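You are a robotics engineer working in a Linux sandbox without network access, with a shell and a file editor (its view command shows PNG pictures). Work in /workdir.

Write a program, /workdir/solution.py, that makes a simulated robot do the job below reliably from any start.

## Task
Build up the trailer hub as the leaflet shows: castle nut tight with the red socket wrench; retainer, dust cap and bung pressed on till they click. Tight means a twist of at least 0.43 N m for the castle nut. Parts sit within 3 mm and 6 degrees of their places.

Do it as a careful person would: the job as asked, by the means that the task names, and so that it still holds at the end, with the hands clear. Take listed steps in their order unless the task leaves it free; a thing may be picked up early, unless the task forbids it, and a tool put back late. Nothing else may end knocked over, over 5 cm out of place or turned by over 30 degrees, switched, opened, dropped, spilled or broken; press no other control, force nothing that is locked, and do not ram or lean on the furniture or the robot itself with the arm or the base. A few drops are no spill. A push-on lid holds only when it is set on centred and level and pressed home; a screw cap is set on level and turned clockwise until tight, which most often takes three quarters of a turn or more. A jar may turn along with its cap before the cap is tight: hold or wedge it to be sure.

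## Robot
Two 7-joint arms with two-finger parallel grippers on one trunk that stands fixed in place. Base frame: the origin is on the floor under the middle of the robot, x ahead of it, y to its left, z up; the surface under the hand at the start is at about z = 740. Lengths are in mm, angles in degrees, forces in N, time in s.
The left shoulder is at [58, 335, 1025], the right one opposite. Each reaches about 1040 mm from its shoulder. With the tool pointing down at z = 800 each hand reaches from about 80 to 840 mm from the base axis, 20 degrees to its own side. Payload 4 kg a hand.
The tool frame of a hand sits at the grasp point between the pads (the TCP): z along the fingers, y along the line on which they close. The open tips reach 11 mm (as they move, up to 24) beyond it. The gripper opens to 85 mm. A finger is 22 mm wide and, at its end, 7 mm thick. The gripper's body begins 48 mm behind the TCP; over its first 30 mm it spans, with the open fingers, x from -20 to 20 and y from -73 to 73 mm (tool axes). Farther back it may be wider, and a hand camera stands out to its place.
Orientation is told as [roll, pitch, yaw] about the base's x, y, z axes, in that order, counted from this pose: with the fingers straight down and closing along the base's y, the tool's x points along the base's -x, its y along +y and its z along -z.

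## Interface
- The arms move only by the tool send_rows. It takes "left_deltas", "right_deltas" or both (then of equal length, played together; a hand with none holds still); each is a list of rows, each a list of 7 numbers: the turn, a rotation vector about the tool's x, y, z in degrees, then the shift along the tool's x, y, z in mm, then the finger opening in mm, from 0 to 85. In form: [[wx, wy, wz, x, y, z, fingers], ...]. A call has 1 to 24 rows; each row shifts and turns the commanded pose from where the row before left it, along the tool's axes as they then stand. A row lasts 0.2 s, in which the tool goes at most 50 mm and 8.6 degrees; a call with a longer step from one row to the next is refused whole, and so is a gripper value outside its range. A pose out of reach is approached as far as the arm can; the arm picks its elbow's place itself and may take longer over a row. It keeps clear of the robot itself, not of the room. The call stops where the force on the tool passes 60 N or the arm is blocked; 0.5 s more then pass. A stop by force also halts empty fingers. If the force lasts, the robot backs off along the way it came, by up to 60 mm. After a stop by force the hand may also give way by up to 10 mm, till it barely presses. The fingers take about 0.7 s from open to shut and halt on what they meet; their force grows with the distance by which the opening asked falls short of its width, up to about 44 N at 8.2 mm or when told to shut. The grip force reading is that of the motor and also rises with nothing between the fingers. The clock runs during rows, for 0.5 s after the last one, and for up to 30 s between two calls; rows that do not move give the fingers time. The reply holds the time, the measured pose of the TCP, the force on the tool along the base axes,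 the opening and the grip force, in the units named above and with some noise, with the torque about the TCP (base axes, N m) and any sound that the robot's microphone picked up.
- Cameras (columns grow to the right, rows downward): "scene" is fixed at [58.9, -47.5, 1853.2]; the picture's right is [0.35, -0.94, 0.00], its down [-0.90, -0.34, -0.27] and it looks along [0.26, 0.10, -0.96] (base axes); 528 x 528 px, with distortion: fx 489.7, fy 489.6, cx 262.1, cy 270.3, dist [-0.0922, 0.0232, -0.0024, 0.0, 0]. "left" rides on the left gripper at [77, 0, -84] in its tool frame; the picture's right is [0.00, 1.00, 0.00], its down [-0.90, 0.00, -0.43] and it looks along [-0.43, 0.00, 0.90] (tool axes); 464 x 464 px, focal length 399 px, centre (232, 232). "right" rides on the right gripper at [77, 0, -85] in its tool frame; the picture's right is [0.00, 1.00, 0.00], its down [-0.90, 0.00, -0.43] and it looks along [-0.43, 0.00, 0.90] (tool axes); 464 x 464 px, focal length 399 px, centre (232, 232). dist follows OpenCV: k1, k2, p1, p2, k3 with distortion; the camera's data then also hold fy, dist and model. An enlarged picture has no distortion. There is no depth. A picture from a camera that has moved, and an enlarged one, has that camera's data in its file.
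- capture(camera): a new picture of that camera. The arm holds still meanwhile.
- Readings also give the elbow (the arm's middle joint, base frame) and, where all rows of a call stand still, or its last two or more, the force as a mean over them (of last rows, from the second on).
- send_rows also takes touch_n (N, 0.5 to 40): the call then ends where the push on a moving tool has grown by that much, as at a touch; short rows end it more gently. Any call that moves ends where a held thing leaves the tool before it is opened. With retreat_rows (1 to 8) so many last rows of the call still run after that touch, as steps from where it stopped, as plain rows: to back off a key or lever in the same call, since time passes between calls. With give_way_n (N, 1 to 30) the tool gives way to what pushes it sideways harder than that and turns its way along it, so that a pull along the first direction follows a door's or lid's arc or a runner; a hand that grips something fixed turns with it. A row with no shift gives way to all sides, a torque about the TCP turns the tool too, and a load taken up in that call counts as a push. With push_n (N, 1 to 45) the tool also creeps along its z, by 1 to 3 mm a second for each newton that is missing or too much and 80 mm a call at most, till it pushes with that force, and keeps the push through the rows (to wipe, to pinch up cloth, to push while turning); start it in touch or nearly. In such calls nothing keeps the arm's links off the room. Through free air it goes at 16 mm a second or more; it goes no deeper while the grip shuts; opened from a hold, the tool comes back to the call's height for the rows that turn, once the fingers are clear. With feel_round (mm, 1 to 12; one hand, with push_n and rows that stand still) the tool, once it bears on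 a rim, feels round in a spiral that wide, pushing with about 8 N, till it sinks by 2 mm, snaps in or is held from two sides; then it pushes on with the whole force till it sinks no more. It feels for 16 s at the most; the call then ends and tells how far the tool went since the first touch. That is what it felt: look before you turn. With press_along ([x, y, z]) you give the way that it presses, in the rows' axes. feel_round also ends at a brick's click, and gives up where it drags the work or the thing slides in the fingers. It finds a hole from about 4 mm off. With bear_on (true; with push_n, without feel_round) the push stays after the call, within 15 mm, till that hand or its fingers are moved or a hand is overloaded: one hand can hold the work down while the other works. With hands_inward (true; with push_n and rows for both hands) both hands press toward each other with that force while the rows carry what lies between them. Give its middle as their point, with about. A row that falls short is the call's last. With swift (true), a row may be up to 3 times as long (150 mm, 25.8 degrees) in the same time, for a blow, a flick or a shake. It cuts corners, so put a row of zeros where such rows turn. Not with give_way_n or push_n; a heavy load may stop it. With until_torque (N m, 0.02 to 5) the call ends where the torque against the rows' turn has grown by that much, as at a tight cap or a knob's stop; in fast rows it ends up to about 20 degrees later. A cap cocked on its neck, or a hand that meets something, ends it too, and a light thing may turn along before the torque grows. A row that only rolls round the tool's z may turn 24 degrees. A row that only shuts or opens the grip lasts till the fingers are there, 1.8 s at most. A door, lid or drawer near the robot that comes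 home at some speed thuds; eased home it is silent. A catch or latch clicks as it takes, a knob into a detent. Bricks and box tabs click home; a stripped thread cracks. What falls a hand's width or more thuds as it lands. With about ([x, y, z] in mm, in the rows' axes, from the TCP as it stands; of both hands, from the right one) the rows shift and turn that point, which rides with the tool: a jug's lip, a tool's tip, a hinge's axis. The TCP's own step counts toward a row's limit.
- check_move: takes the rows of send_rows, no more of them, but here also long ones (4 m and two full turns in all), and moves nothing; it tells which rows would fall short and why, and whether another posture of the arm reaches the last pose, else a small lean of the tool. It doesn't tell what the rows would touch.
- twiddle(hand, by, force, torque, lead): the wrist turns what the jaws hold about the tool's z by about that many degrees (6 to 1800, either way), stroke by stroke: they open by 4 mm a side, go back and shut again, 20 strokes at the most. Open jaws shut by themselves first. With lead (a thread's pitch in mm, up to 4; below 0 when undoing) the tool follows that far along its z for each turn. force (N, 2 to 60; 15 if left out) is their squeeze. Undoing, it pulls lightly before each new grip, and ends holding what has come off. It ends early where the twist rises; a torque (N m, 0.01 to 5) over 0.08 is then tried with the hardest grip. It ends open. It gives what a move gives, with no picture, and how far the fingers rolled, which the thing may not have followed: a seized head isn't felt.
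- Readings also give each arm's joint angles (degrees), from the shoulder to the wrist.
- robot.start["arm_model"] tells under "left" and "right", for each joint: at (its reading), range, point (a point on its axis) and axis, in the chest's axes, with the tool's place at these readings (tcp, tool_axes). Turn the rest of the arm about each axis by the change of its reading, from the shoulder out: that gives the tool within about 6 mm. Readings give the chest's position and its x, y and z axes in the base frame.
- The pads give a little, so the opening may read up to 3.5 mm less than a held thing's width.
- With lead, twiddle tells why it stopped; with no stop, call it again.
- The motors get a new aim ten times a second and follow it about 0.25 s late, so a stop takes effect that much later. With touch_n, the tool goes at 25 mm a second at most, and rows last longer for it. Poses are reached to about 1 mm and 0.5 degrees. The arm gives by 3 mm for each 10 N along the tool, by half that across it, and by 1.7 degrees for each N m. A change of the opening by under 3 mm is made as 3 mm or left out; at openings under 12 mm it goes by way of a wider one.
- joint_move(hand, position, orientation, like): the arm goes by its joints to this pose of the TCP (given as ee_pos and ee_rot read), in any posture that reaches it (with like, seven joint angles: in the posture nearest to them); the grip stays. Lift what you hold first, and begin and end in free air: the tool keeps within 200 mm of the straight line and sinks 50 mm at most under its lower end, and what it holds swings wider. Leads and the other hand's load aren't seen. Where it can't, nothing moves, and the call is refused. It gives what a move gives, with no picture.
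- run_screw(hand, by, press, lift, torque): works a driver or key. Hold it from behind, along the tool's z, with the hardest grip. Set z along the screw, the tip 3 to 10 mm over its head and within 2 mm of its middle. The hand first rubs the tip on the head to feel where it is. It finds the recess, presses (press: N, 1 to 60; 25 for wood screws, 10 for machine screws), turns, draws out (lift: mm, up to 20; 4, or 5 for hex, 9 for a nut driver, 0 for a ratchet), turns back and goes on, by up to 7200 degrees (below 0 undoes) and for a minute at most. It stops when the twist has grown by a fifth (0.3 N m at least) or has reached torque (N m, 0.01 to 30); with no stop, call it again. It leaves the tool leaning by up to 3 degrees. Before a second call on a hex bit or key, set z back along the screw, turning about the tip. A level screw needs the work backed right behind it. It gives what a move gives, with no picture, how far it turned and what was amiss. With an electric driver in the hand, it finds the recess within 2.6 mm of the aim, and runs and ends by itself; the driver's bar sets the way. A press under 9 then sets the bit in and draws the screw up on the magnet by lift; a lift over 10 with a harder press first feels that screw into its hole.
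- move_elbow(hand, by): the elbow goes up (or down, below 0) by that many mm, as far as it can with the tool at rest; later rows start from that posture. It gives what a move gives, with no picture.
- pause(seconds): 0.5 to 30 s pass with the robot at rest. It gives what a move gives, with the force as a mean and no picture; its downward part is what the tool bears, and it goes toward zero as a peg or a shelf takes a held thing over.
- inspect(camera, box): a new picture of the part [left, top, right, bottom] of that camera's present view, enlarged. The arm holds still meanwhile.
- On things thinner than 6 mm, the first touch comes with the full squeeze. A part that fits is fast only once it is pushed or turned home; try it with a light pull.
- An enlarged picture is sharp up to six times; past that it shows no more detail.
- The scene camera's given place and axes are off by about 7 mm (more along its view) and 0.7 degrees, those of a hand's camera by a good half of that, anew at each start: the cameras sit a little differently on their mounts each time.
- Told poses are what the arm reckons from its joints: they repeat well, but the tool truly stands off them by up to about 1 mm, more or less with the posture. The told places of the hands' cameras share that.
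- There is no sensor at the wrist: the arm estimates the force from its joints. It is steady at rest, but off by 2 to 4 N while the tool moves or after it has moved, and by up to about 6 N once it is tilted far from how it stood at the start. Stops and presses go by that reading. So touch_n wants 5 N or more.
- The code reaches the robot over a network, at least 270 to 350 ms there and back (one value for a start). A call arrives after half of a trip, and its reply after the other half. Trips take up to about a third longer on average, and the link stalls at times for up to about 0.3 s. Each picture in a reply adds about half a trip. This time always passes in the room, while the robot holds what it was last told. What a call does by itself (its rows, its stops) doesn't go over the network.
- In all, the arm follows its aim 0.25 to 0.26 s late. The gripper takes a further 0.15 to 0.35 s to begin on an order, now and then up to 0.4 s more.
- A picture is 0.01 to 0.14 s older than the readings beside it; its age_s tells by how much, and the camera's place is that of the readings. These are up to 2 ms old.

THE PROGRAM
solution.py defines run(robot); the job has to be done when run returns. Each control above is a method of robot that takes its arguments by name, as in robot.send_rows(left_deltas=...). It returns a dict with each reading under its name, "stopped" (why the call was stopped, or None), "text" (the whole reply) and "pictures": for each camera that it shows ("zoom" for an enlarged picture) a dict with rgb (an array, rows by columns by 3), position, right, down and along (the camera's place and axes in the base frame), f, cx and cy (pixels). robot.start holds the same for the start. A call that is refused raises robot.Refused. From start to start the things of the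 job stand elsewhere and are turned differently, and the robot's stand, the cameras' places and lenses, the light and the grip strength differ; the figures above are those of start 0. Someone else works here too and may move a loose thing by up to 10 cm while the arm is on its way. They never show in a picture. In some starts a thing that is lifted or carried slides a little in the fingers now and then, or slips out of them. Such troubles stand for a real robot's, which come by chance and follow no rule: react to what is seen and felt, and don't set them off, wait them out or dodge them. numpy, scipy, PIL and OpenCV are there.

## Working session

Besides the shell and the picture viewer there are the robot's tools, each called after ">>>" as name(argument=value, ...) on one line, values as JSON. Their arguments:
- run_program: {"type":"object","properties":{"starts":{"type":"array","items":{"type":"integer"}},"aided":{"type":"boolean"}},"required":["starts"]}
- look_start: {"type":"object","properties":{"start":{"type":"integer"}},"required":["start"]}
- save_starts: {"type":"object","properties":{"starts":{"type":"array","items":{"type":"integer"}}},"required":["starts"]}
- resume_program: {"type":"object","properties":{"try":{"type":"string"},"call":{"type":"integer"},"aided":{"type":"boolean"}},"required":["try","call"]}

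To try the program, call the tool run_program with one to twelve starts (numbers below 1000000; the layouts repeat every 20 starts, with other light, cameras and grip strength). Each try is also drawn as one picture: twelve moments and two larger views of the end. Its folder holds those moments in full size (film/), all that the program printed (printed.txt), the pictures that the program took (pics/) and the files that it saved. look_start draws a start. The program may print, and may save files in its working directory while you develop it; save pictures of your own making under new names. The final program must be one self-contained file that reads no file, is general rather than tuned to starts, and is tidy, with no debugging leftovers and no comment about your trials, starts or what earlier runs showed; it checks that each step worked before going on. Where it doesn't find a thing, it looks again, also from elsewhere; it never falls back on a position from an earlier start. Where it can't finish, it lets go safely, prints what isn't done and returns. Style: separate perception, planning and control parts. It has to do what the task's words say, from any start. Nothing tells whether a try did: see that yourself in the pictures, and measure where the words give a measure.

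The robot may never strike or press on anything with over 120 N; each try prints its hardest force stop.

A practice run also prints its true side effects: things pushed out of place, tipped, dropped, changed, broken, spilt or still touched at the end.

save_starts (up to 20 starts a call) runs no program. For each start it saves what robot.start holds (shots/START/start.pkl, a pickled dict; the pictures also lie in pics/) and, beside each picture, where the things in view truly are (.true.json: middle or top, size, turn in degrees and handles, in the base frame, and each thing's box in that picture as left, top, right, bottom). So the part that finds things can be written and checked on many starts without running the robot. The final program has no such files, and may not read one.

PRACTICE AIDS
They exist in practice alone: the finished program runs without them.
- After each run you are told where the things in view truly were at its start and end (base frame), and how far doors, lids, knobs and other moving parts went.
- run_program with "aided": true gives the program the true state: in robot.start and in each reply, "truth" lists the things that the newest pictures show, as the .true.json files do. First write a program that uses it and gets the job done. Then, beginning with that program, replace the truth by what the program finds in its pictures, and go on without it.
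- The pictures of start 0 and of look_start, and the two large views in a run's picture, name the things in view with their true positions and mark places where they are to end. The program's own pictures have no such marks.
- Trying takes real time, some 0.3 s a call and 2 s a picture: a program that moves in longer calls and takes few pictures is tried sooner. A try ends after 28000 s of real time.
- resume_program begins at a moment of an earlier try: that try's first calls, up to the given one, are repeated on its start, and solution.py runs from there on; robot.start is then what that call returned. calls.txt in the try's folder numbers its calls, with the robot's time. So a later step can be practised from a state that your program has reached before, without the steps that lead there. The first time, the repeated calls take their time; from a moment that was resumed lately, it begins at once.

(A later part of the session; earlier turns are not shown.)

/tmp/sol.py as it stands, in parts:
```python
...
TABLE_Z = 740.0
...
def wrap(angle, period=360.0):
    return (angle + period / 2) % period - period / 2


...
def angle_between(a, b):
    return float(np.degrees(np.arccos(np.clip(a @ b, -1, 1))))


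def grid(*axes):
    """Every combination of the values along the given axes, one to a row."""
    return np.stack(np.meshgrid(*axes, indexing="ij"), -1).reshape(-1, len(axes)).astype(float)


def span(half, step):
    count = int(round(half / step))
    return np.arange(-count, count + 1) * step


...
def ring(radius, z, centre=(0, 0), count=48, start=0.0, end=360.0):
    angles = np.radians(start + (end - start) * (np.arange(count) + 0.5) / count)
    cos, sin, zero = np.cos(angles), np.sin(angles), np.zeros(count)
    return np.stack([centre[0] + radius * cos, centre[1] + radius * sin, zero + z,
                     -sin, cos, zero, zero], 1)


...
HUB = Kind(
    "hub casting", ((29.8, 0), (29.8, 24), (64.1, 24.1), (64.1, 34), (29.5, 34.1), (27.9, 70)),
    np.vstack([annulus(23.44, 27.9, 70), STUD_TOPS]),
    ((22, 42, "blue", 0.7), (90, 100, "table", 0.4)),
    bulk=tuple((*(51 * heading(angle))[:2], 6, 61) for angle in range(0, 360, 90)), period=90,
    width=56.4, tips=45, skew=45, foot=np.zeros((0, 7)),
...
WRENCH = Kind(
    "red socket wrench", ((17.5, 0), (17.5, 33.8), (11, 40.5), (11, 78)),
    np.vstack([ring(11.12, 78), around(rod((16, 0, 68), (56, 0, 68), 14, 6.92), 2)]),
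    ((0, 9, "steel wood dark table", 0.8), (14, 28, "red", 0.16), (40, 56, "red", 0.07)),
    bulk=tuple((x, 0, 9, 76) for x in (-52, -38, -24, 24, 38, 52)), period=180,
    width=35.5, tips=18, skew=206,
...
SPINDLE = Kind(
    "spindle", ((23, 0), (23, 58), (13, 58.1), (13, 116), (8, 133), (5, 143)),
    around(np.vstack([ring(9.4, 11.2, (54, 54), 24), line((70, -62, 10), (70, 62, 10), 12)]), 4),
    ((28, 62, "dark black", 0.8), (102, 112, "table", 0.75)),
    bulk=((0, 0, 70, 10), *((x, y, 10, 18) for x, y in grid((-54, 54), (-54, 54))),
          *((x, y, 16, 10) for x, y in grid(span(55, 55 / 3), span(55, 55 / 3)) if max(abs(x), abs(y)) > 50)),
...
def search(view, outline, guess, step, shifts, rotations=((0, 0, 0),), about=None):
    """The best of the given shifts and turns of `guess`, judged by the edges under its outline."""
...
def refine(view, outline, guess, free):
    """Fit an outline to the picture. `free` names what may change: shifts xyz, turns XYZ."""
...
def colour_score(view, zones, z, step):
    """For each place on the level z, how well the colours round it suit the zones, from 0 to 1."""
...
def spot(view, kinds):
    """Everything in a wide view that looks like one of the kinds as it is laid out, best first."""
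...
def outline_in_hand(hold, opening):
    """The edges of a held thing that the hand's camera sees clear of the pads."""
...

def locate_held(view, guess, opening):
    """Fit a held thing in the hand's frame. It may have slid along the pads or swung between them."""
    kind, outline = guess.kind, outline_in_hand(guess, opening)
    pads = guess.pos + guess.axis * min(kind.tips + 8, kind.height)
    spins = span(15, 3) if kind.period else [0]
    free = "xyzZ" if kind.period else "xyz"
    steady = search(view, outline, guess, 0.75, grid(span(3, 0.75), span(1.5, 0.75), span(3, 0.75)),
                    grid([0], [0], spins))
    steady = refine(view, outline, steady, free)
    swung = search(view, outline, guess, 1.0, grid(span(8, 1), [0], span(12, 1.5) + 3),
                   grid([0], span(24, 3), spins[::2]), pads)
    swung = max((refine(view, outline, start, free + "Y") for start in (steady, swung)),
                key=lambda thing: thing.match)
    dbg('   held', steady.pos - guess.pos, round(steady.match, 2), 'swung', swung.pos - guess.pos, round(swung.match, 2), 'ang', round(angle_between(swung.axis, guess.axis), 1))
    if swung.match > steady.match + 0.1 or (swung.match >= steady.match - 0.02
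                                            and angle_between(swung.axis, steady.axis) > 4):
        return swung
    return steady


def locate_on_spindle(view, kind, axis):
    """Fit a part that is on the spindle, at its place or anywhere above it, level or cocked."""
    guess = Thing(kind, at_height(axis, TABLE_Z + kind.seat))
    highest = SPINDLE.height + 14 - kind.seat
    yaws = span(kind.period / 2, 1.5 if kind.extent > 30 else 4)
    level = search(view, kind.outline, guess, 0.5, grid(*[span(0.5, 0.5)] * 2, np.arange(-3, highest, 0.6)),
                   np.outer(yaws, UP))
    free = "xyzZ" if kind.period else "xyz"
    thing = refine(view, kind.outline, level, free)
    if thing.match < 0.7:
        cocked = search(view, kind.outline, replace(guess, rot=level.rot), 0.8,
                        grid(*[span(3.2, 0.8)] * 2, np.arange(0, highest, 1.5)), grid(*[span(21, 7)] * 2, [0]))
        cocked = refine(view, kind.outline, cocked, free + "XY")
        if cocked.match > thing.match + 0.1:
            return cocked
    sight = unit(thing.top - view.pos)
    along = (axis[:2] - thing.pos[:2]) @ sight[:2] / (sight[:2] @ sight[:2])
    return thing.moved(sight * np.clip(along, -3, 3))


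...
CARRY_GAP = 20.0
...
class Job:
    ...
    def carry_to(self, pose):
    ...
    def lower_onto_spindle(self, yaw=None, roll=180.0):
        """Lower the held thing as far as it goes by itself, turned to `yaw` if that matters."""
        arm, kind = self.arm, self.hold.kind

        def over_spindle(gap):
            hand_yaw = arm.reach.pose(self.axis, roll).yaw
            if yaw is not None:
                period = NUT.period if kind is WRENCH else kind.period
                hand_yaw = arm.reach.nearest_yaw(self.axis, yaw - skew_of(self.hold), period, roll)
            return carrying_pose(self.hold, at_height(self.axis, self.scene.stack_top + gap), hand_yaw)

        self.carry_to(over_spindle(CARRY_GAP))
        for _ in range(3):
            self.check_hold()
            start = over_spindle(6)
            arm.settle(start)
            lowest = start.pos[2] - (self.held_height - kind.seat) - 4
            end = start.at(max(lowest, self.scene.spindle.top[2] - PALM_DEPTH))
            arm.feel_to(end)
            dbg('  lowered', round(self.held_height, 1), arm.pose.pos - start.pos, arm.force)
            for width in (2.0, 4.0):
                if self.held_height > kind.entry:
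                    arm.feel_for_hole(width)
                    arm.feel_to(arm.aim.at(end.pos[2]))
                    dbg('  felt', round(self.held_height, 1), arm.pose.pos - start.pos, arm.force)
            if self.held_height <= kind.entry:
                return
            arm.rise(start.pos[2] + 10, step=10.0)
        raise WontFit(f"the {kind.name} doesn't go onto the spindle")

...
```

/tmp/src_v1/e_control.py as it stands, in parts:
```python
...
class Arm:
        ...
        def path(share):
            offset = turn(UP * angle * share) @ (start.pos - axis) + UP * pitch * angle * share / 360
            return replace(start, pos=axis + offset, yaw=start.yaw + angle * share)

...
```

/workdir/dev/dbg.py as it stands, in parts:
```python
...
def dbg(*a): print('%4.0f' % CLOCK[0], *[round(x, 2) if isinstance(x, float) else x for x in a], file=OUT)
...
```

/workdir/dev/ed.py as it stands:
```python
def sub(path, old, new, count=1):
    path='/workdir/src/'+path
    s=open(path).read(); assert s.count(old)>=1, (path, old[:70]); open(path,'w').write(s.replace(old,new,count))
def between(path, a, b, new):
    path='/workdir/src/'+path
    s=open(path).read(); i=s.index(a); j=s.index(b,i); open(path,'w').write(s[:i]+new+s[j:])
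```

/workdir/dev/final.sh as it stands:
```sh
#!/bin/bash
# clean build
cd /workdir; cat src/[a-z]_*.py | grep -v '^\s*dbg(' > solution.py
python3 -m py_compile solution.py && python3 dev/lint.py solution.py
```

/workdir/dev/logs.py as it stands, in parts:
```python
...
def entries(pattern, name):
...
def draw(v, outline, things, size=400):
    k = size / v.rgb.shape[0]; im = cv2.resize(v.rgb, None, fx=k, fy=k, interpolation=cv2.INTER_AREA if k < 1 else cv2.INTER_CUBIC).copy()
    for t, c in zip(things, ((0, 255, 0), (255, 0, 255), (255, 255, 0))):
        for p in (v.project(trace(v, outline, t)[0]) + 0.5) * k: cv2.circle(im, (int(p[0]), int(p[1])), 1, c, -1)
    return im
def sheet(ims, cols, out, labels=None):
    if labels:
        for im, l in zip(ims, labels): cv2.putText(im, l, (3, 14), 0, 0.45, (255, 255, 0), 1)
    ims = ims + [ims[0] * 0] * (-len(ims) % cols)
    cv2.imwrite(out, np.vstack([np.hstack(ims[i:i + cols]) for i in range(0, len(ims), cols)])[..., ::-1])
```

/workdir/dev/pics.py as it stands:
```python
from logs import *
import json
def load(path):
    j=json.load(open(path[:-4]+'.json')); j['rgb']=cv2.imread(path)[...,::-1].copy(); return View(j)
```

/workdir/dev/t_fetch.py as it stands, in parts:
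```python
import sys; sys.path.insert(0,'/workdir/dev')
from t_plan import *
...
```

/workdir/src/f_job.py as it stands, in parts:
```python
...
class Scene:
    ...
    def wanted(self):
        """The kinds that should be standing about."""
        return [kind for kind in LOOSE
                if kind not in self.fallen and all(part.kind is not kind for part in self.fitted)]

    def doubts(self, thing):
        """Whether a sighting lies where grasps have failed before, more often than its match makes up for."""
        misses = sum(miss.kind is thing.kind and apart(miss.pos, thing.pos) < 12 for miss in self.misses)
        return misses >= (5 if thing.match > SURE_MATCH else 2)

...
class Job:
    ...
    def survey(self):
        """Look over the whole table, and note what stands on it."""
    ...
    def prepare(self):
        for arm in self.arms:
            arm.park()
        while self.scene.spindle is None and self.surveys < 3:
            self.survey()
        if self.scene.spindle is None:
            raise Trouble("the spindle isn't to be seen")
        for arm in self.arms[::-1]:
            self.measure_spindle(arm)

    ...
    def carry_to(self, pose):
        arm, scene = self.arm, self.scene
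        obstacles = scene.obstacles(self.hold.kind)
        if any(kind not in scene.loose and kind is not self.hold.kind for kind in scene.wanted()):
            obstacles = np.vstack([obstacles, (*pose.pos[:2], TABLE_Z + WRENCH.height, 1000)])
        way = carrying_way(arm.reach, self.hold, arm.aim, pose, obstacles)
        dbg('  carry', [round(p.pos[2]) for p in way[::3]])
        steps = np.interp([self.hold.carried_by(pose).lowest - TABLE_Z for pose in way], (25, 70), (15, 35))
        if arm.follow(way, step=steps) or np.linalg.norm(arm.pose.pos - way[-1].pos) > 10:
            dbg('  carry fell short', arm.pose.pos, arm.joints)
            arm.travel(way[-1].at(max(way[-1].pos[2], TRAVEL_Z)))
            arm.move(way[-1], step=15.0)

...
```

View /tmp/h1.png

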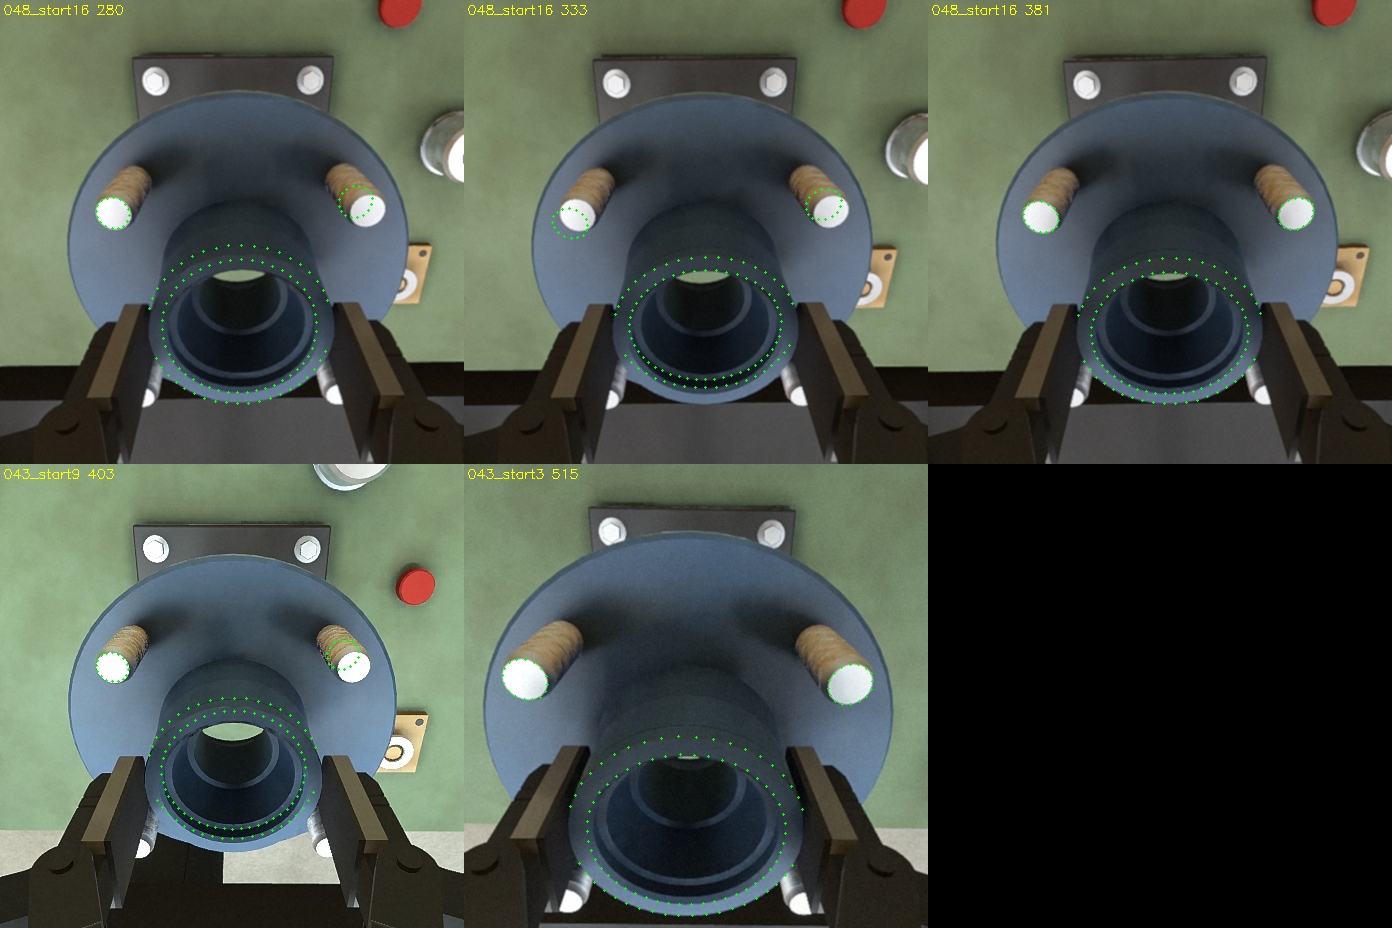

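```bash
cd /workdir/dev; export OMP_NUM_THREADS=1; cat > /tmp/t1.py <<'EOF'
import sys; sys.path.insert(0,'/workdir/dev')
from logs import *
import time, dataclasses
HUB2=dataclasses.replace(HUB, foot=ring(64.1,34,count=96))
def held2(view, guess, opening):
    kind, outline = guess.kind, outline_in_hand(guess, opening)
    pads = guess.pos + guess.axis * min(kind.tips + 8, kind.height)
    spins = span(15, 3) if kind.period else [0]
    free = "xyzZ" if kind.period else "xyz"
    steady = search(view, outline, guess, 0.75, grid(span(3, 0.75), span(1.5, 0.75), span(3, 0.75)), grid([0], [0], spins))
    steady = refine(view, outline, steady, free)
    slid = search(view, outline, guess, 1.0, grid(span(4, 1), span(1,1), np.arange(-12, min(kind.height - kind.tips + 3, 30), 1.0)), grid([0], [0], spins))
    swung = search(view, outline, guess, 1.0, grid(span(8, 1), [0], span(12, 1.5) + 3), grid([0], span(24, 3), spins[::2]), pads)
    c = [refine(view, outline, start, free + "Y") for start in (steady, slid, swung)]
    return steady, c
ims=[];lab=[]
for pat in ('048_start*','043_start*','047_start*'):
  for d,v,a,T,t in entries(pat,'locate_held'):
    g,op=a
    if g.kind is not HUB: continue
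    old=locate_held(v,g,op)
    g=dataclasses.replace(g,kind=HUB2)
    t0=time.time()
    st,c=held2(v,g,op)
    print(d,t,'old',old.pos-g.pos,round(old.match,2),'| steady',st.pos-g.pos,round(st.match,2),'|',*[(sw.pos-g.pos,round(sw.match,2),round(angle_between(sw.axis,g.axis),1),round(wrap(sw.yaw-g.yaw,90),1)) for sw in c],round(time.time()-t0,1))
    sw=max(c,key=lambda t:t.match)
    if d in('048_start16','043_start9','043_start3','048_start0'): ims.append(draw(v,outline_in_hand(g,op),[sw],464)); lab.append(d+' %d'%t)
sheet(ims,3,'/tmp/h1.png',lab)
EOF
python3 /tmp/t1.py | sed 's/array//g'
```

```text
048_start0 292.3 old [-0.2  0.2 -0.3] 0.82 | steady [-0.7  0.2  0.1] 0.78 | (([-1.1,  0.2, -0. ]), 0.85, 0.5, 0.1) (([-1.2,  0.2, -0. ]), 0.86, 0.6, 0.1) (([-2.9,  0.2, -0.4]), 0.58, 3.3, 1.9) 0.9
048_start10 280.9 old [0.3 0.  0.1] 0.79 | steady [-0.1 -0.   0.4] 0.74 | (([-0.3, -0. ,  0.4]), 0.81, 0.3, 0.2) (([-0.4,  0. ,  0.4]), 0.8, 0.4, 0.2) (([4.7, 0.2, 5.2]), 0.53, 5.1, 0.8) 0.9
048_start12 287.0 old [ 0.7 -0.2 -0.4] 0.78 | steady [ 0.3 -0.2 -0. ] 0.74 | (([-0.2, -0.2, -0.1]), 0.81, 0.6, 0.0) (([-0.1, -0.2, -0.1]), 0.82, 0.5, 0.0) (([-0.2, -0.2, -0.1]), 0.82, 0.6, 0.0) 1.0
048_start14 269.9 old [0.1 0.  0.3] 0.76 | steady [-0.4  0.   0.7] 0.68 | (([-0.7,  0.1,  0.6]), 0.8, 0.5, -0.1) (([-0.7,  0. ,  0.6]), 0.75, 0.5, -0.1) (([-0.7,  0. ,  0.6]), 0.76, 0.5, -0.1) 1.1
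048_start16 280.5 old [ 1.1  0.1 18.9] 0.53 | steady [ 2.1 -1.3  4.6] 0.17 | (([ 2. , -1.2,  4.4]), 0.19, 0.3, 8.0) (([ 0. ,  0.3, 19.4]), 0.78, 0.6, -0.1) (([ 2.5, -0.2, 13.9]), 0.26, 0.4, -2.2) 1.4
048_start16 333.7 old [ 5.9 -0.4 15.5] 0.45 | steady [ 2.1 -0.7  2.9] 0.17 | (([ 1.6, -0.7,  2.6]), 0.19, 0.6, -8.0) (([ 1.5, -0.2, 18.1]), 0.71, 0.3, -0.4) (([ 0.4, -0.3, 13.5]), 0.41, 2.1, -1.1) 1.0
048_start16 381.6 old [ 6.8 -0.5 16.2] 0.44 | steady [ 2.3 -0.5  3.4] 0.17 | (([ 1.7, -0.4,  1.9]), 0.21, 1.0, 9.1) (([ 0.4, -0.2, 19.9]), 0.77, 0.3, -0.5) (([ 0.2, -0.1, 15.9]), 0.31, 0.5, -2.3) 1.0
048_start17 274.2 old [ 0.3 -0.1 -0.4] 0.82 | steady [-0.2 -0.1 -0.1] 0.75 | (([-0.5, -0.1, -0.2]), 0.82, 0.5, -0.2) (([-0.5, -0.1, -0.2]), 0.84, 0.5, -0.2) (([-0.4, -0.1, -0.1]), 0.66, 0.2, -15.1) 0.9
048_start18 289.9 old [ 0.4  0.1 -0.7] 0.78 | steady [-0.1  0.1 -0.4] 0.69 | (([-0.5,  0.1, -0.4]), 0.8, 0.6, -0.1) (([-0.4,  0.1, -0.4]), 0.8, 0.5, -0.1) (([-0.2,  0. , -0.3]), 0.64, 0.0, -3.8) 0.9
048_start4 273.0 old [ 0.7  0.4 -0.1] 0.81 | steady [0.2 0.4 0.2] 0.74 | (([-0.2,  0.4,  0.2]), 0.8, 0.6, -0.0) (([-0.2,  0.4,  0.2]), 0.8, 0.6, -0.0) (([-0.2,  0.4,  0.2]), 0.81, 0.6, -0.0) 1.0
048_start6 282.2 old [-0.4 -0.6 -0. ] 0.82 | steady [-0.8 -0.6  0.3] 0.8 | (([-1.2, -0.6,  0.1]), 0.83, 0.6, 0.0) (([-1.2, -0.6,  0.2]), 0.84, 0.5, 0.0) (([-2.9, -0.4, -0.1]), 0.57, 3.2, -2.1) 1.0
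048_start7 287.1 old [ 0.5 -0.  -0.1] 0.82 | steady [ 0.  -0.   0.3] 0.79 | (([-0.4,  0. ,  0.2]), 0.83, 0.6, 0.2) (([-0.3, -0. ,  0.2]), 0.82, 0.5, 0.2) (([-0. ,  0. ,  0.2]), 0.68, 0.1, -14.7) 0.9
048_start8 289.3 old [ 0.   0.4 -0.9] 0.83 | steady [-0.5  0.4 -0.5] 0.8 | (([-0.6,  0.5, -0.6]), 0.82, 0.3, 0.3) (([-0.7,  0.4, -0.6]), 0.82, 0.4, 0.3) (([-0.7,  0.4, -0.6]), 0.82, 0.3, 0.3) 1.0
048_start9 357.9 old [-0.6 -0.2 -0.2] 0.88 | steady [-1.1 -0.2  0.1] 0.79 | (([-1.4, -0.2,  0.1]), 0.86, 0.4, -0.6) (([-1.4, -0.2,  0.1]), 0.86, 0.4, -0.6) (([-1.2, -0.1,  0.2]), 0.72, 0.1, -15.0) 0.9
043_start0 583.4 old [ 0.5  0.9 -0.7] 0.82 | steady [-0.   0.9 -0.4] 0.77 | (([-0.4,  0.9, -0.5]), 0.86, 0.6, 0.1) (([-0.4,  0.9, -0.4]), 0.84, 0.6, 0.1) (([3. , 0.8, 4.4]), 0.5, 2.0, 3.1) 1.0
043_start1 325.3 old [ 1.  -0.3 -0.2] 0.78 | steady [ 0.4 -0.2  0.2] 0.67 | (([-0.1, -0.3,  0.2]), 0.78, 0.7, 0.2) (([-0.1, -0.3,  0.1]), 0.82, 0.7, 0.1) (([ 2.7, -0.2,  4.9]), 0.49, 1.0, -3.4) 0.9
043_start10 305.1 old [-0.1 -0.3 -0.2] 0.8 | steady [-0.5 -0.4  0.1] 0.78 | (([-0.7, -0.3,  0.1]), 0.81, 0.3, 0.1) (([-0.7, -0.3,  0.1]), 0.82, 0.3, 0.1) (([ 2.4, -0.3,  4.8]), 0.5, 1.9, -3.4) 0.9
043_start12 309.3 old [ 0.3  0.5 -0.5] 0.72 | steady [-0.1  0.5 -0.2] 0.72 | (([-0.4,  0.5, -0.2]), 0.75, 0.4, 0.1) (([-0.4,  0.5, -0.2]), 0.74, 0.4, 0.1) (([3.2, 0.5, 4.3]), 0.41, 2.1, 2.9) 1.0
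043_start13 387.9 old [ 0.1 -0.2 -0.3] 0.87 | steady [-0.5 -0.1  0.1] 0.76 | (([-0.9, -0.2,  0. ]), 0.86, 0.5, 0.1) (([-0.9, -0.2,  0. ]), 0.83, 0.6, 0.1) (([ 1.6, -0.1, -1.1]), 0.66, 0.8, 3.5) 1.0
043_start3 515.2 old [ 0.3 -0.4 -0.2] 0.8 | steady [-0.3 -0.5  0.1] 0.72 | (([-0.6, -0.4,  0.1]), 0.81, 0.5, -0.1) (([-0.6, -0.4,  0. ]), 0.8, 0.5, -0.1) (([-0.8, -0.4,  0. ]), 0.75, 0.8, -0.3) 1.0
043_start5 342.4 old [ 0.3  0.9 -0.3] 0.8 | steady [-0.1  0.9 -0. ] 0.74 | (([-0.5,  0.9, -0.1]), 0.81, 0.4, 0.3) (([-0.4,  0.9, -0.1]), 0.8, 0.4, 0.3) (([ 1.5, -0. ,  1.8]), 0.45, 2.0, 1.1) 1.0
043_start7 311.1 old [0.1 0.5 0.1] 0.78 | steady [-0.3  0.5  0.4] 0.75 | (([-0.6,  0.5,  0.3]), 0.8, 0.4, 0.1) (([-0.6,  0.5,  0.3]), 0.8, 0.4, 0.0) (([-0.6,  0.5,  0.3]), 0.84, 0.4, 0.0) 1.1
043_start8 320.6 old [ 0.  -0.3  0.1] 0.88 | steady [-0.4 -0.3  0.5] 0.83 | (([-0.8, -0.3,  0.4]), 0.89, 0.5, 0.1) (([-0.8, -0.3,  0.4]), 0.89, 0.5, 0.1) (([-0.6, -0.3,  0.5]), 0.73, 0.1, 3.3) 0.9
043_start9 403.4 old [ 6.9 -1.  17.9] 0.42 | steady [1.7 0.9 4.3] 0.22 | (([1.4, 0.8, 4.3]), 0.26, 0.4, -10.7) (([-0.8, -0.2, 22. ]), 0.85, 0.8, 0.1) (([-5.7,  0.2, 11.1]), 0.37, 16.2, -4.4) 0.9
047_start0 301.2 old [ 0.3 -0.1 -0.3] 0.81 | steady [-0.3 -0.2  0.1] 0.72 | (([-0.7, -0.1, -0. ]), 0.85, 0.7, -0.1) (([-0.7, -0.1, -0. ]), 0.85, 0.7, -0.1) (([-2.4, -0.1, -0.4]), 0.55, 3.5, -2.6) 1.0
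047_start1 301.3 old [ 0.4 -0.3 -0.3] 0.84 | steady [-0.1 -0.3  0. ] 0.81 | (([-0.2, -0.3,  0. ]), 0.82, 0.2, -0.1) (([-0.3, -0.3, -0. ]), 0.83, 0.3, -0.1) (([-0.2, -0.3,  0. ]), 0.68, 0.1, -3.4) 1.0
047_start12 305.0 old [ 0.  -0.1 -0.3] 0.73 | steady [ 0.9  0.  -1. ] 0.57 | (([ 1.4,  0. , -1. ]), 0.64, 0.8, 0.6) (([ 1.6,  0.1, -1. ]), 0.63, 0.9, 0.6) (([ 1.6, -0.1, -1.1]), 0.57, 0.9, -3.7) 1.0
047_start14 263.1 old [ 0.6 -0.3  0.4] 0.75 | steady [ 0.  -0.2  0.7] 0.69 | (([-0.4, -0.2,  0.7]), 0.75, 0.5, 0.1) (([-0.4, -0.2,  0.7]), 0.71, 0.6, 0.2) (([ 2.8, -0.1,  5.3]), 0.46, 1.7, -2.9) 0.9
047_start16 345.6 old [-0.3 -0.2  0.3] 0.8 | steady [-0.8 -0.2  0.6] 0.8 | (([-0.9, -0.2,  0.6]), 0.84, 0.2, -0.4) (([-0.9, -0.2,  0.6]), 0.83, 0.3, -0.4) (([-0.8, -0.2,  0.6]), 0.68, 0.0, -3.3) 1.0
047_start17 327.6 old [ 0.2 -0.3 -1.3] 0.8 | steady [-0.1 -0.3 -1.1] 0.83 | (([-0.3, -0.2, -1.1]), 0.82, 0.2, 0.1) (([-0.3, -0.3, -1.1]), 0.82, 0.2, 0.1) (([-0.3, -0.2, -0.9]), 0.66, 0.1, -13.7) 0.9
047_start19 267.7 old [ 0.3  0.2 -0.8] 0.85 | steady [-0.1  0.3 -0.5] 0.81 | (([-0.4,  0.3, -0.6]), 0.84, 0.3, -0.0) (([-0.4,  0.3, -0.5]), 0.82, 0.3, -0.1) (([-0.3,  0.2, -0.5]), 0.72, 0.2, 2.6) 0.9
047_start2 319.5 old [ 0.3  0.2 -0.7] 0.86 | steady [-0.2  0.3 -0.3] 0.77 | (([-0.6,  0.2, -0.3]), 0.84, 0.5, -0.0) (([-0.6,  0.2, -0.3]), 0.84, 0.5, -0.0) (([-0.5,  0.2, -0.3]), 0.76, 0.2, 3.4) 0.9
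047_start3 278.0 old [ 0.2  0.1 -0.1] 0.77 | steady [ 0.3  0.1 -0.1] 0.64 | (([-0.7,  0.1,  0.2]), 0.8, 0.6, 0.0) (([ 1.1,  0.1, -0.6]), 0.64, 0.4, -0.1) (([ 1.3,  0.2, -0.5]), 0.64, 0.7, 0.5) 1.1
047_start5 306.0 old [0.  0.7 0.2] 0.79 | steady [-0.3  0.7  0.5] 0.74 | (([-0.6,  0.7,  0.4]), 0.79, 0.3, 0.1) (([-0.6,  0.7,  0.4]), 0.8, 0.3, 0.1) (([-0.5,  0.6,  0.5]), 0.65, 0.1, 3.6) 1.1
047_start7 273.8 old [ 0.2 -0.  -1.2] 0.81 | steady [-0.2 -0.  -0.8] 0.79 | (([-0.5, -0. , -0.9]), 0.84, 0.4, 0.1) (([-0.5, -0. , -0.9]), 0.84, 0.4, 0.1) (([-0.4, -0.1, -0.8]), 0.67, 0.1, 17.0) 0.9
047_start9 382.8 old [-0.2 -0.2  0. ] 0.9 | steady [-0.6 -0.2  0.3] 0.82 | (([-0.9, -0.2,  0.3]), 0.85, 0.3, -0.0) (([-0.9, -0.2,  0.3]), 0.86, 0.4, -0.0) (([-0.7, -0.2,  0.4]), 0.74, 0.0, 3.9) 1.0
```

```bash
cd /workdir/dev; export OMP_NUM_THREADS=1; cat > /tmp/t1b.py <<'EOF'
import sys; sys.path.insert(0,'/workdir/dev')
from logs import *
import time, dataclasses
E=[e for pat in ('048_start*','043_start*') for e in entries(pat,'locate_held') if e[2][0].kind is HUB]
for name,foot in (('none',np.zeros((0,7))),('64.5',ring(64.5,34,count=96)),('64.8',ring(64.8,34,count=96))):
    K=dataclasses.replace(HUB,foot=foot); D=[];M=[]
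    for d,v,a,T,t in E:
        g,op=a
        old=locate_held(v,g,op)
        g=dataclasses.replace(g,kind=K); outline=outline_in_hand(g,op)
        slid = search(v, outline, g, 1.0, grid(span(4, 1), span(1,1), np.arange(-12, 28, 1.0)), grid([0], [0], span(15,3)))
        s=refine(v,outline,slid,'xyzZ'); s2=refine(v,outline,slid,'xyzYZ')
        if old.match>0.6: D.append(np.r_[s.pos-old.pos, s2.pos-old.pos]); M.append((s.match,s2.match))
        else: print(name,d,s.pos-g.pos,round(s.match,2),s2.pos-g.pos,round(s2.match,2))
    print(name,np.round(np.mean(D,0),2).tolist(),np.round(np.abs(D).max(0),2).tolist(),np.round(np.mean(M,0),2).tolist(),np.round(np.min(M,0),2).tolist())
EOF
python3 /tmp/t1b.py
```

```text
none 048_start16 [ 0.9  0.3 19.1] 0.81 [ 0.6  0.3 19.1] 0.79
none 048_start16 [ 0.7 -0.1 18.6] 0.8 [-0.1 -0.1 18.9] 0.8
none 048_start16 [ 0.2 -0.2 19.9] 0.72 [ 1.  -0.2 19.7] 0.77
none 043_start9 [ 0.5 -0.2 21.6] 0.87 [ 0.1 -0.2 21.7] 0.83
none [0.01, 0.0, -0.0, -0.22, -0.0, 0.04] [0.03, 0.01, 0.02, 0.47, 0.04, 0.1] [0.81, 0.8] [0.71, 0.7]
64.5 048_start16 [ 1.1  0.3 18.8] 0.74 [ 1.7  0.3 18.7] 0.8
64.5 048_start16 [ 0.9 -0.2 18.5] 0.76 [ 0.8 -0.2 18.5] 0.8
64.5 048_start16 [-0.2 -0.2 20.3] 0.68 [-0.3 -0.2 20.2] 0.7
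64.5 043_start9 [ 0.7 -0.2 21.4] 0.8 [ 1.  -0.2 21.4] 0.78
64.5 [0.02, 0.02, -0.03, 0.32, 0.0, -0.15] [1.0, 0.15, 0.72, 1.47, 0.09, 0.67] [0.7, 0.75] [0.63, 0.67]
64.8 048_start16 [ 1.1  0.3 18.9] 0.84 [ 1.1  0.3 18.9] 0.83
64.8 048_start16 [ 0.7 -0.2 18.7] 0.8 [ 0.3 -0.2 18.7] 0.81
64.8 048_start16 [ 0.4 -0.2 19.7] 0.67 [ 1.5 -0.2 19.5] 0.83
64.8 043_start9 [ 0.5 -0.2 21.6] 0.85 [ 0.5 -0.2 21.6] 0.86
64.8 [0.14, 0.0, -0.11, 0.15, 0.0, -0.11] [0.23, 0.04, 0.19, 0.52, 0.04, 0.23] [0.79, 0.79] [0.72, 0.71]
```

```bash
cd /workdir/dev; export OMP_NUM_THREADS=1; python3 - <<'EOF'
from ed import *
sub('c_see.py','''    swung = search(view, outline, guess, 1.0, grid(span(8, 1), [0], span(12, 1.5) + 3),
                   grid([0], span(24, 3), spins[::2]), pads)
    swung = max((refine(view, outline, start, free + "Y") for start in (steady, swung)),
                key=lambda thing: thing.match)
''','''    slid = search(view, outline, guess, 1.0, grid(span(4, 1), span(1, 1), range(-12, min(kind.height, 28))),
                  grid([0], [0], spins))
    swung = search(view, outline, guess, 1.0, grid(span(8, 1), [0], span(12, 1.5) + 3),
                   grid([0], span(24, 3), spins[::2]), pads)
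    moved = max((refine(view, outline, start, free + "Y") for start in (steady, slid, swung)),
                key=lambda thing: thing.match)
''')
between('c_see.py',"    dbg('   held'","def locate_on_spindle",'''    dbg('   held', steady.pos - guess.pos, round(steady.match, 2), 'moved', moved.pos - guess.pos, round(moved.match, 2), 'ang', round(angle_between(moved.axis, guess.axis), 1))
    if moved.match > steady.match + 0.1 or (moved.match >= steady.match - 0.02
                                            and angle_between(moved.axis, steady.axis) > 4):
        return moved
    return steady


''')
sub('f_job.py','''        self.carry_to(over_spindle(CARRY_GAP))
        for _ in range(3):''','''        self.carry_to(over_spindle(CARRY_GAP))
        for attempt in range(3):''')
sub('f_job.py','''            if self.held_height <= kind.entry:
                return
''','''            threaded_on = kind is not WRENCH and self.held_height < SPINDLE.height - 8
            if self.held_height <= kind.entry or (attempt and threaded_on):
                return
''')
EOF
cp /tmp/sol.py /tmp/sol_old.py; cat ../src/[a-z]_*.py > /tmp/sol.py
cat > /tmp/t2.py <<'EOF'
import sys; sys.path.insert(0,'/workdir/dev')
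from logs import *
import sol_old; sol_old.dbg=lambda *a:None
n=0
for pat in sys.argv[1:]:
  for d,v,a,T,t in entries(pat,'locate_held'):
    g,op=a; n+=1
    old=sol_old.locate_held(v,g,op); new=locate_held(v,g,op)
    if np.linalg.norm(old.pos-new.pos)>0.5 or angle_between(old.axis,new.axis)>1.5:
        tr=T.get(g.kind.name)
        print(d,t,g.kind.name,'old',old.pos-g.pos,round(old.match,2),round(angle_between(old.axis,g.axis),1),'new',new.pos-g.pos,round(new.match,2),round(angle_between(new.axis,g.axis),1),flush=True)
print(n)
EOF
(python3 /tmp/t2.py '048_start*' '045_start*' > /tmp/o1.txt 2>&1 &) ; python3 /tmp/t2.py '043_start*' '047_start*' > /tmp/o2.txt 2>&1; sleep 20; cat /tmp/o1.txt /tmp/o2.txt
```

```text
048_start16 280.5 hub casting old [ 1.1  0.1 18.9] 0.53 0.2 new [ 0.6  0.3 19.1] 0.79 0.2
048_start16 333.7 hub casting old [ 5.9 -0.4 15.5] 0.45 2.5 new [-0.1 -0.1 18.9] 0.8 0.6
048_start16 381.6 hub casting old [ 6.8 -0.5 16.2] 0.44 3.1 new [ 1.  -0.2 19.7] 0.77 0.7
048_start6 121.7 grease seal old [-0.6 -0.2  2.4] 0.52 0.0 new [ 0.7  0.3 -0. ] 0.81 1.4
045_start599 120.0 grease seal old [ 1.7  0.6 -2. ] 0.91 2.9 new [ 1.1  0.8 -1.2] 0.92 2.0
043_start9 403.4 hub casting old [ 6.9 -1.  17.9] 0.42 3.6 new [ 0.1 -0.2 21.7] 0.83 0.3
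155
```

```bash
cd /workdir; ls runs/048_start7/pics | head -24; head -3 runs/048_start7/dbg.txt; grep -h "survey" runs/04[3-8]*/dbg.txt | grep -o "red so', [0-9.]*" | sort | uniq -c | sort -k4 -n | head -50; for d in runs/04[3-8]*/dbg.txt; do l=$(grep -m1 survey $d); echo "$d $(echo $l | grep -o "(" | wc -l)"; done | awk '$2<11'
```

```text
000_left.json
000_left.png
000_right.json
000_right.png
000_scene.json
000_scene.png
008_left.json
008_left.png
010_left.json
010_left.png
013_left.json
013_left.png
015_left.json
015_left.png
019_right.json
019_right.png
021_right.json
021_right.png
024_right.json
024_right.png
026_right.json
026_right.png
029_right.json
029_right.png
  34 survey [('spindl', 1.0), ('castle', 0.99), ('hub ca', 0.98), ('nut re', 0.97), ('rubber', 0.96), ('grease', 0.95), ('dust c', 0.85), ('small ', 0.78), ('large ', 0.68)]
  64    calib [-2.3  0.3  9.2 -0.  -0.2  0.   3.5  1.6  0. ] [0.98, 0.99, 0.88, 0.88, 1.0, 1.0] [array([0.1, 0. ]), array([ 0., -0.]), array([0., 0.])]
  64 axis right [479.5 -48.8 740. ] -0.05
      1 red so', 0.46
      1 red so', 0.48
      1 red so', 0.69
      1 red so', 0.8
      1 red so', 0.83
      1 red so', 0.87
      1 red so', 0.88
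      3 red so', 0.9
      1 red so', 0.92
      2 red so', 0.93
      4 red so', 0.95
      3 red so', 0.96
      6 red so', 0.97
      9 red so', 0.98
     20 red so', 0.99
      7 red so', 1.0
runs/043_start0/dbg.txt 10
runs/043_start1/dbg.txt 10
runs/043_start10/dbg.txt 10
runs/043_start12/dbg.txt 10
runs/043_start13/dbg.txt 10
runs/043_start19/dbg.txt 10
runs/043_start3/dbg.txt 10
runs/043_start4/dbg.txt 10
runs/043_start5/dbg.txt 10
runs/043_start7/dbg.txt 10
runs/043_start8/dbg.txt 10
runs/043_start9/dbg.txt 10
runs/044_start0/dbg.txt 10
runs/044_start1/dbg.txt 10
runs/044_start10/dbg.txt 10
runs/044_start11/dbg.txt 10
runs/044_start2/dbg.txt 10
runs/044_start3/dbg.txt 10
runs/044_start4/dbg.txt 10
runs/044_start5/dbg.txt 10
runs/044_start6/dbg.txt 10
runs/044_start7/dbg.txt 10
runs/044_start8/dbg.txt 10
runs/044_start9/dbg.txt 10
runs/045_start420/dbg.txt 10
runs/045_start441/dbg.txt 10
runs/045_start463/dbg.txt 10
runs/045_start484/dbg.txt 10
runs/045_start505/dbg.txt 10
runs/045_start527/dbg.txt 10
runs/045_start548/dbg.txt 10
runs/045_start569/dbg.txt 10
runs/045_start599/dbg.txt 10
runs/045_start602/dbg.txt 10
runs/045_start636/dbg.txt 10
runs/045_start655/dbg.txt 10
runs/047_start0/dbg.txt 10
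runs/047_start1/dbg.txt 10
runs/047_start12/dbg.txt 10
runs/047_start14/dbg.txt 10
runs/047_start16/dbg.txt 10
runs/047_start17/dbg.txt 10
runs/047_start19/dbg.txt 10
runs/047_start2/dbg.txt 10
runs/047_start3/dbg.txt 10
runs/047_start5/dbg.txt 10
runs/047_start7/dbg.txt 9
runs/047_start9/dbg.txt 10
runs/048_start0/dbg.txt 10
runs/048_start10/dbg.txt 10
runs/048_start12/dbg.txt 10
runs/048_start14/dbg.txt 10
runs/048_start16/dbg.txt 10
runs/048_start17/dbg.txt 10
runs/048_start18/dbg.txt 10
runs/048_start4/dbg.txt 10
runs/048_start6/dbg.txt 10
runs/048_start7/dbg.txt 9
runs/048_start8/dbg.txt 10
runs/048_start9/dbg.txt 10
```

```bash
cd /workdir/dev; export OMP_NUM_THREADS=1; cat > /tmp/t3.py <<'EOF'
import sys; sys.path.insert(0,'/workdir/dev')
from pics import *
d='/workdir/runs/048_start7/pics/'
import os
fs=[f for f in sorted(os.listdir(d)) if f.endswith('png') and not f.startswith('000')][:8]
ims=[];lab=[]
for f in fs:
    v=load(d+f); th=spot(v,[WRENCH])
    sc=colour_score(v,WRENCH.zones,TABLE_Z+78,3.0)
    print(f,round(float(sc.max()),2),[(t.pos[:2],round(t.yaw),round(t.match,2)) for t in th])
    ims.append(draw(v,WRENCH.outline,th[:2],464)); lab.append(f)
sheet(ims,4,'/tmp/h1.png',lab)
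import json
print([t for t in json.load(open('/workdir/shots/7/pics/000_scene.true.json')) if 'wrench' in str(t)] if os.path.exists('/workdir/shots/7/pics/000_scene.true.json') else os.listdir('/workdir/shots/7'))
EOF
python3 /tmp/t3.py; grep -l "red so', 0.4" ../runs/04[3-8]*/dbg.txt
```

```text
008_left.png 0.0 []
010_left.png 0.0 []
013_left.png 0.0 []
015_left.png 0.0 []
019_right.png 0.51 [(array([ 522.5, -278.8]), 56, 0.29)]
021_right.png 0.34 [(array([ 528.7, -260.9]), 56, 0.29)]
024_right.png 0.23 [(array([ 528.2, -267.5]), 56, 0.2)]
026_right.png 0.36 [(array([ 522.1, -285.1]), 56, 0.17)]
[]
../runs/043_start7/dbg.txt
../runs/044_start7/dbg.txt
```

View /tmp/h1.png

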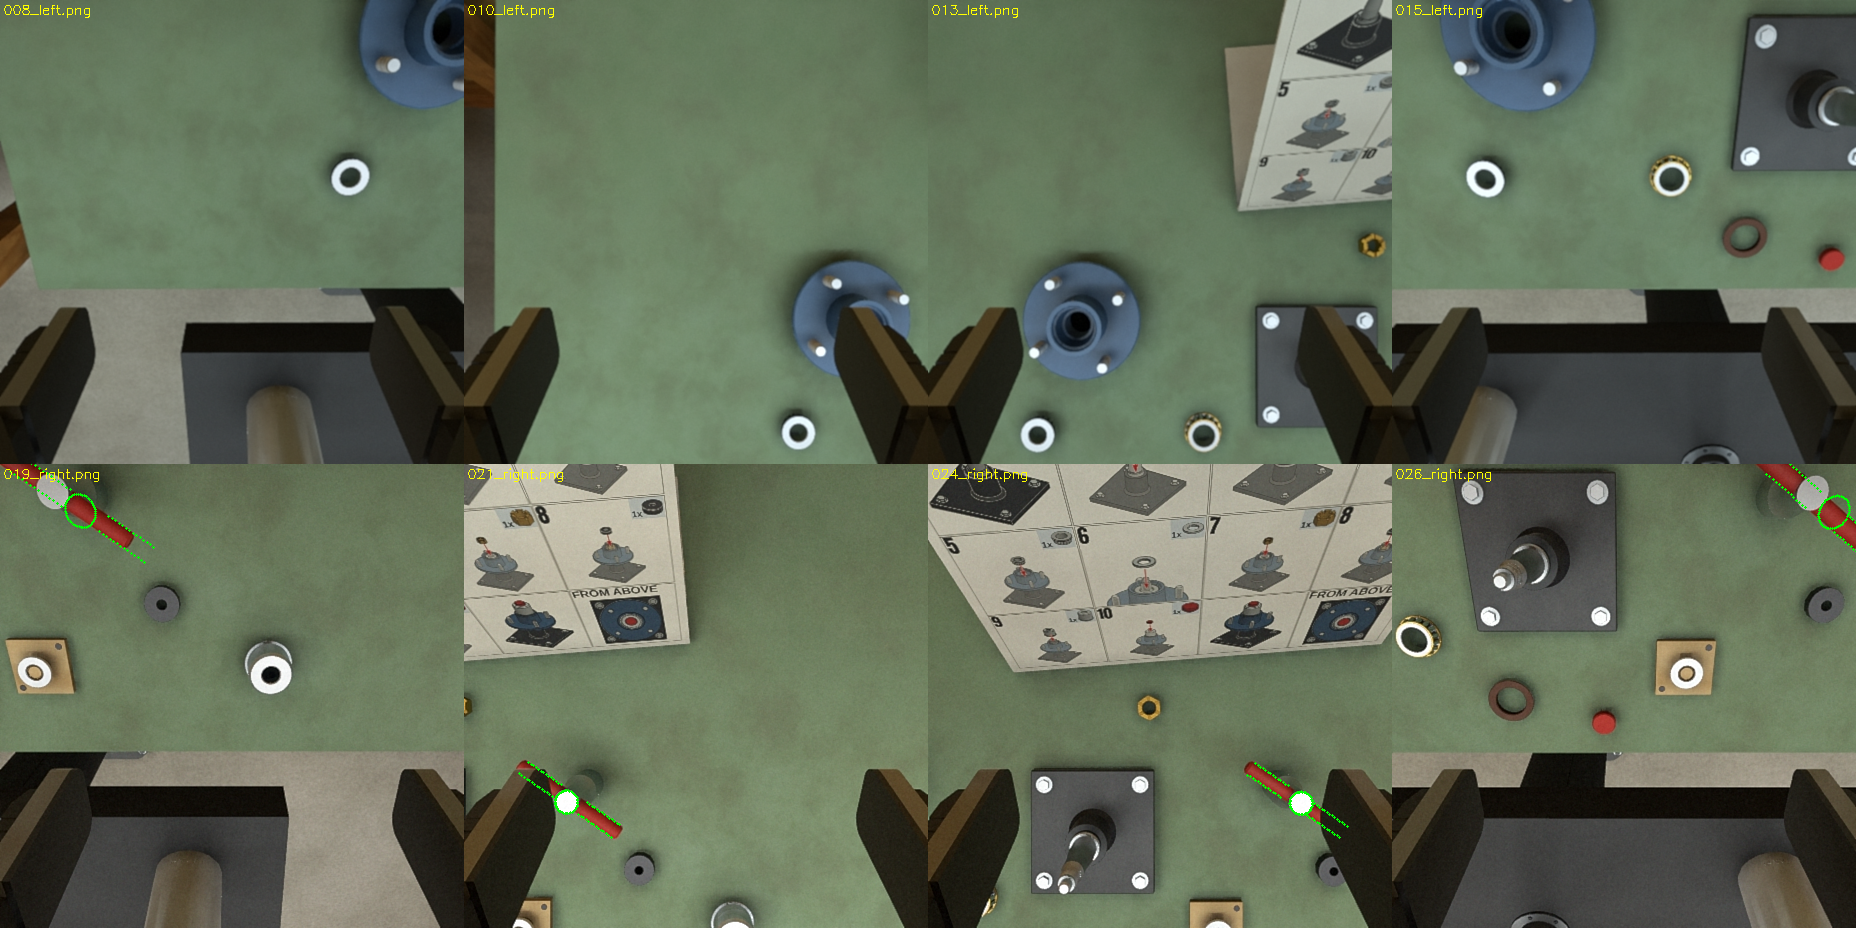

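```bash
cd /workdir/dev; export OMP_NUM_THREADS=1; cat /tmp/o1.txt; python3 - <<'EOF'
from ed import *
sub('f_job.py','''        while self.scene.spindle is None and self.surveys < 3:
            self.survey()
''','''        while self.surveys < 3 and (self.scene.spindle is None or self.scene.unseen()):
            self.survey()
''')
sub('f_job.py','''    def doubts(self, thing):''','''    def unseen(self):
        """The kinds that should be standing about, but whose places aren't known."""
        return [kind for kind in self.wanted() if kind not in self.loose]

    def doubts(self, thing):''')
sub('f_job.py','''        if any(kind not in scene.loose and kind is not self.hold.kind for kind in scene.wanted()):''','''        if any(kind is not self.hold.kind for kind in scene.unseen()):''')
EOF
cd ..; dev/final.sh; wc -l solution.py; cp solution.py /tmp/sol_049.py
```

```text
048_start16 280.5 hub casting old [ 1.1  0.1 18.9] 0.53 0.2 new [ 0.6  0.3 19.1] 0.79 0.2
048_start16 333.7 hub casting old [ 5.9 -0.4 15.5] 0.45 2.5 new [-0.1 -0.1 18.9] 0.8 0.6
048_start16 381.6 hub casting old [ 6.8 -0.5 16.2] 0.44 3.1 new [ 1.  -0.2 19.7] 0.77 0.7
048_start6 121.7 grease seal old [-0.6 -0.2  2.4] 0.52 0.0 new [ 0.7  0.3 -0. ] 0.81 1.4
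045_start599 120.0 grease seal old [ 1.7  0.6 -2. ] 0.91 2.9 new [ 1.1  0.8 -1.2] 0.92 2.0
unused top: []
2173 solution.py
```

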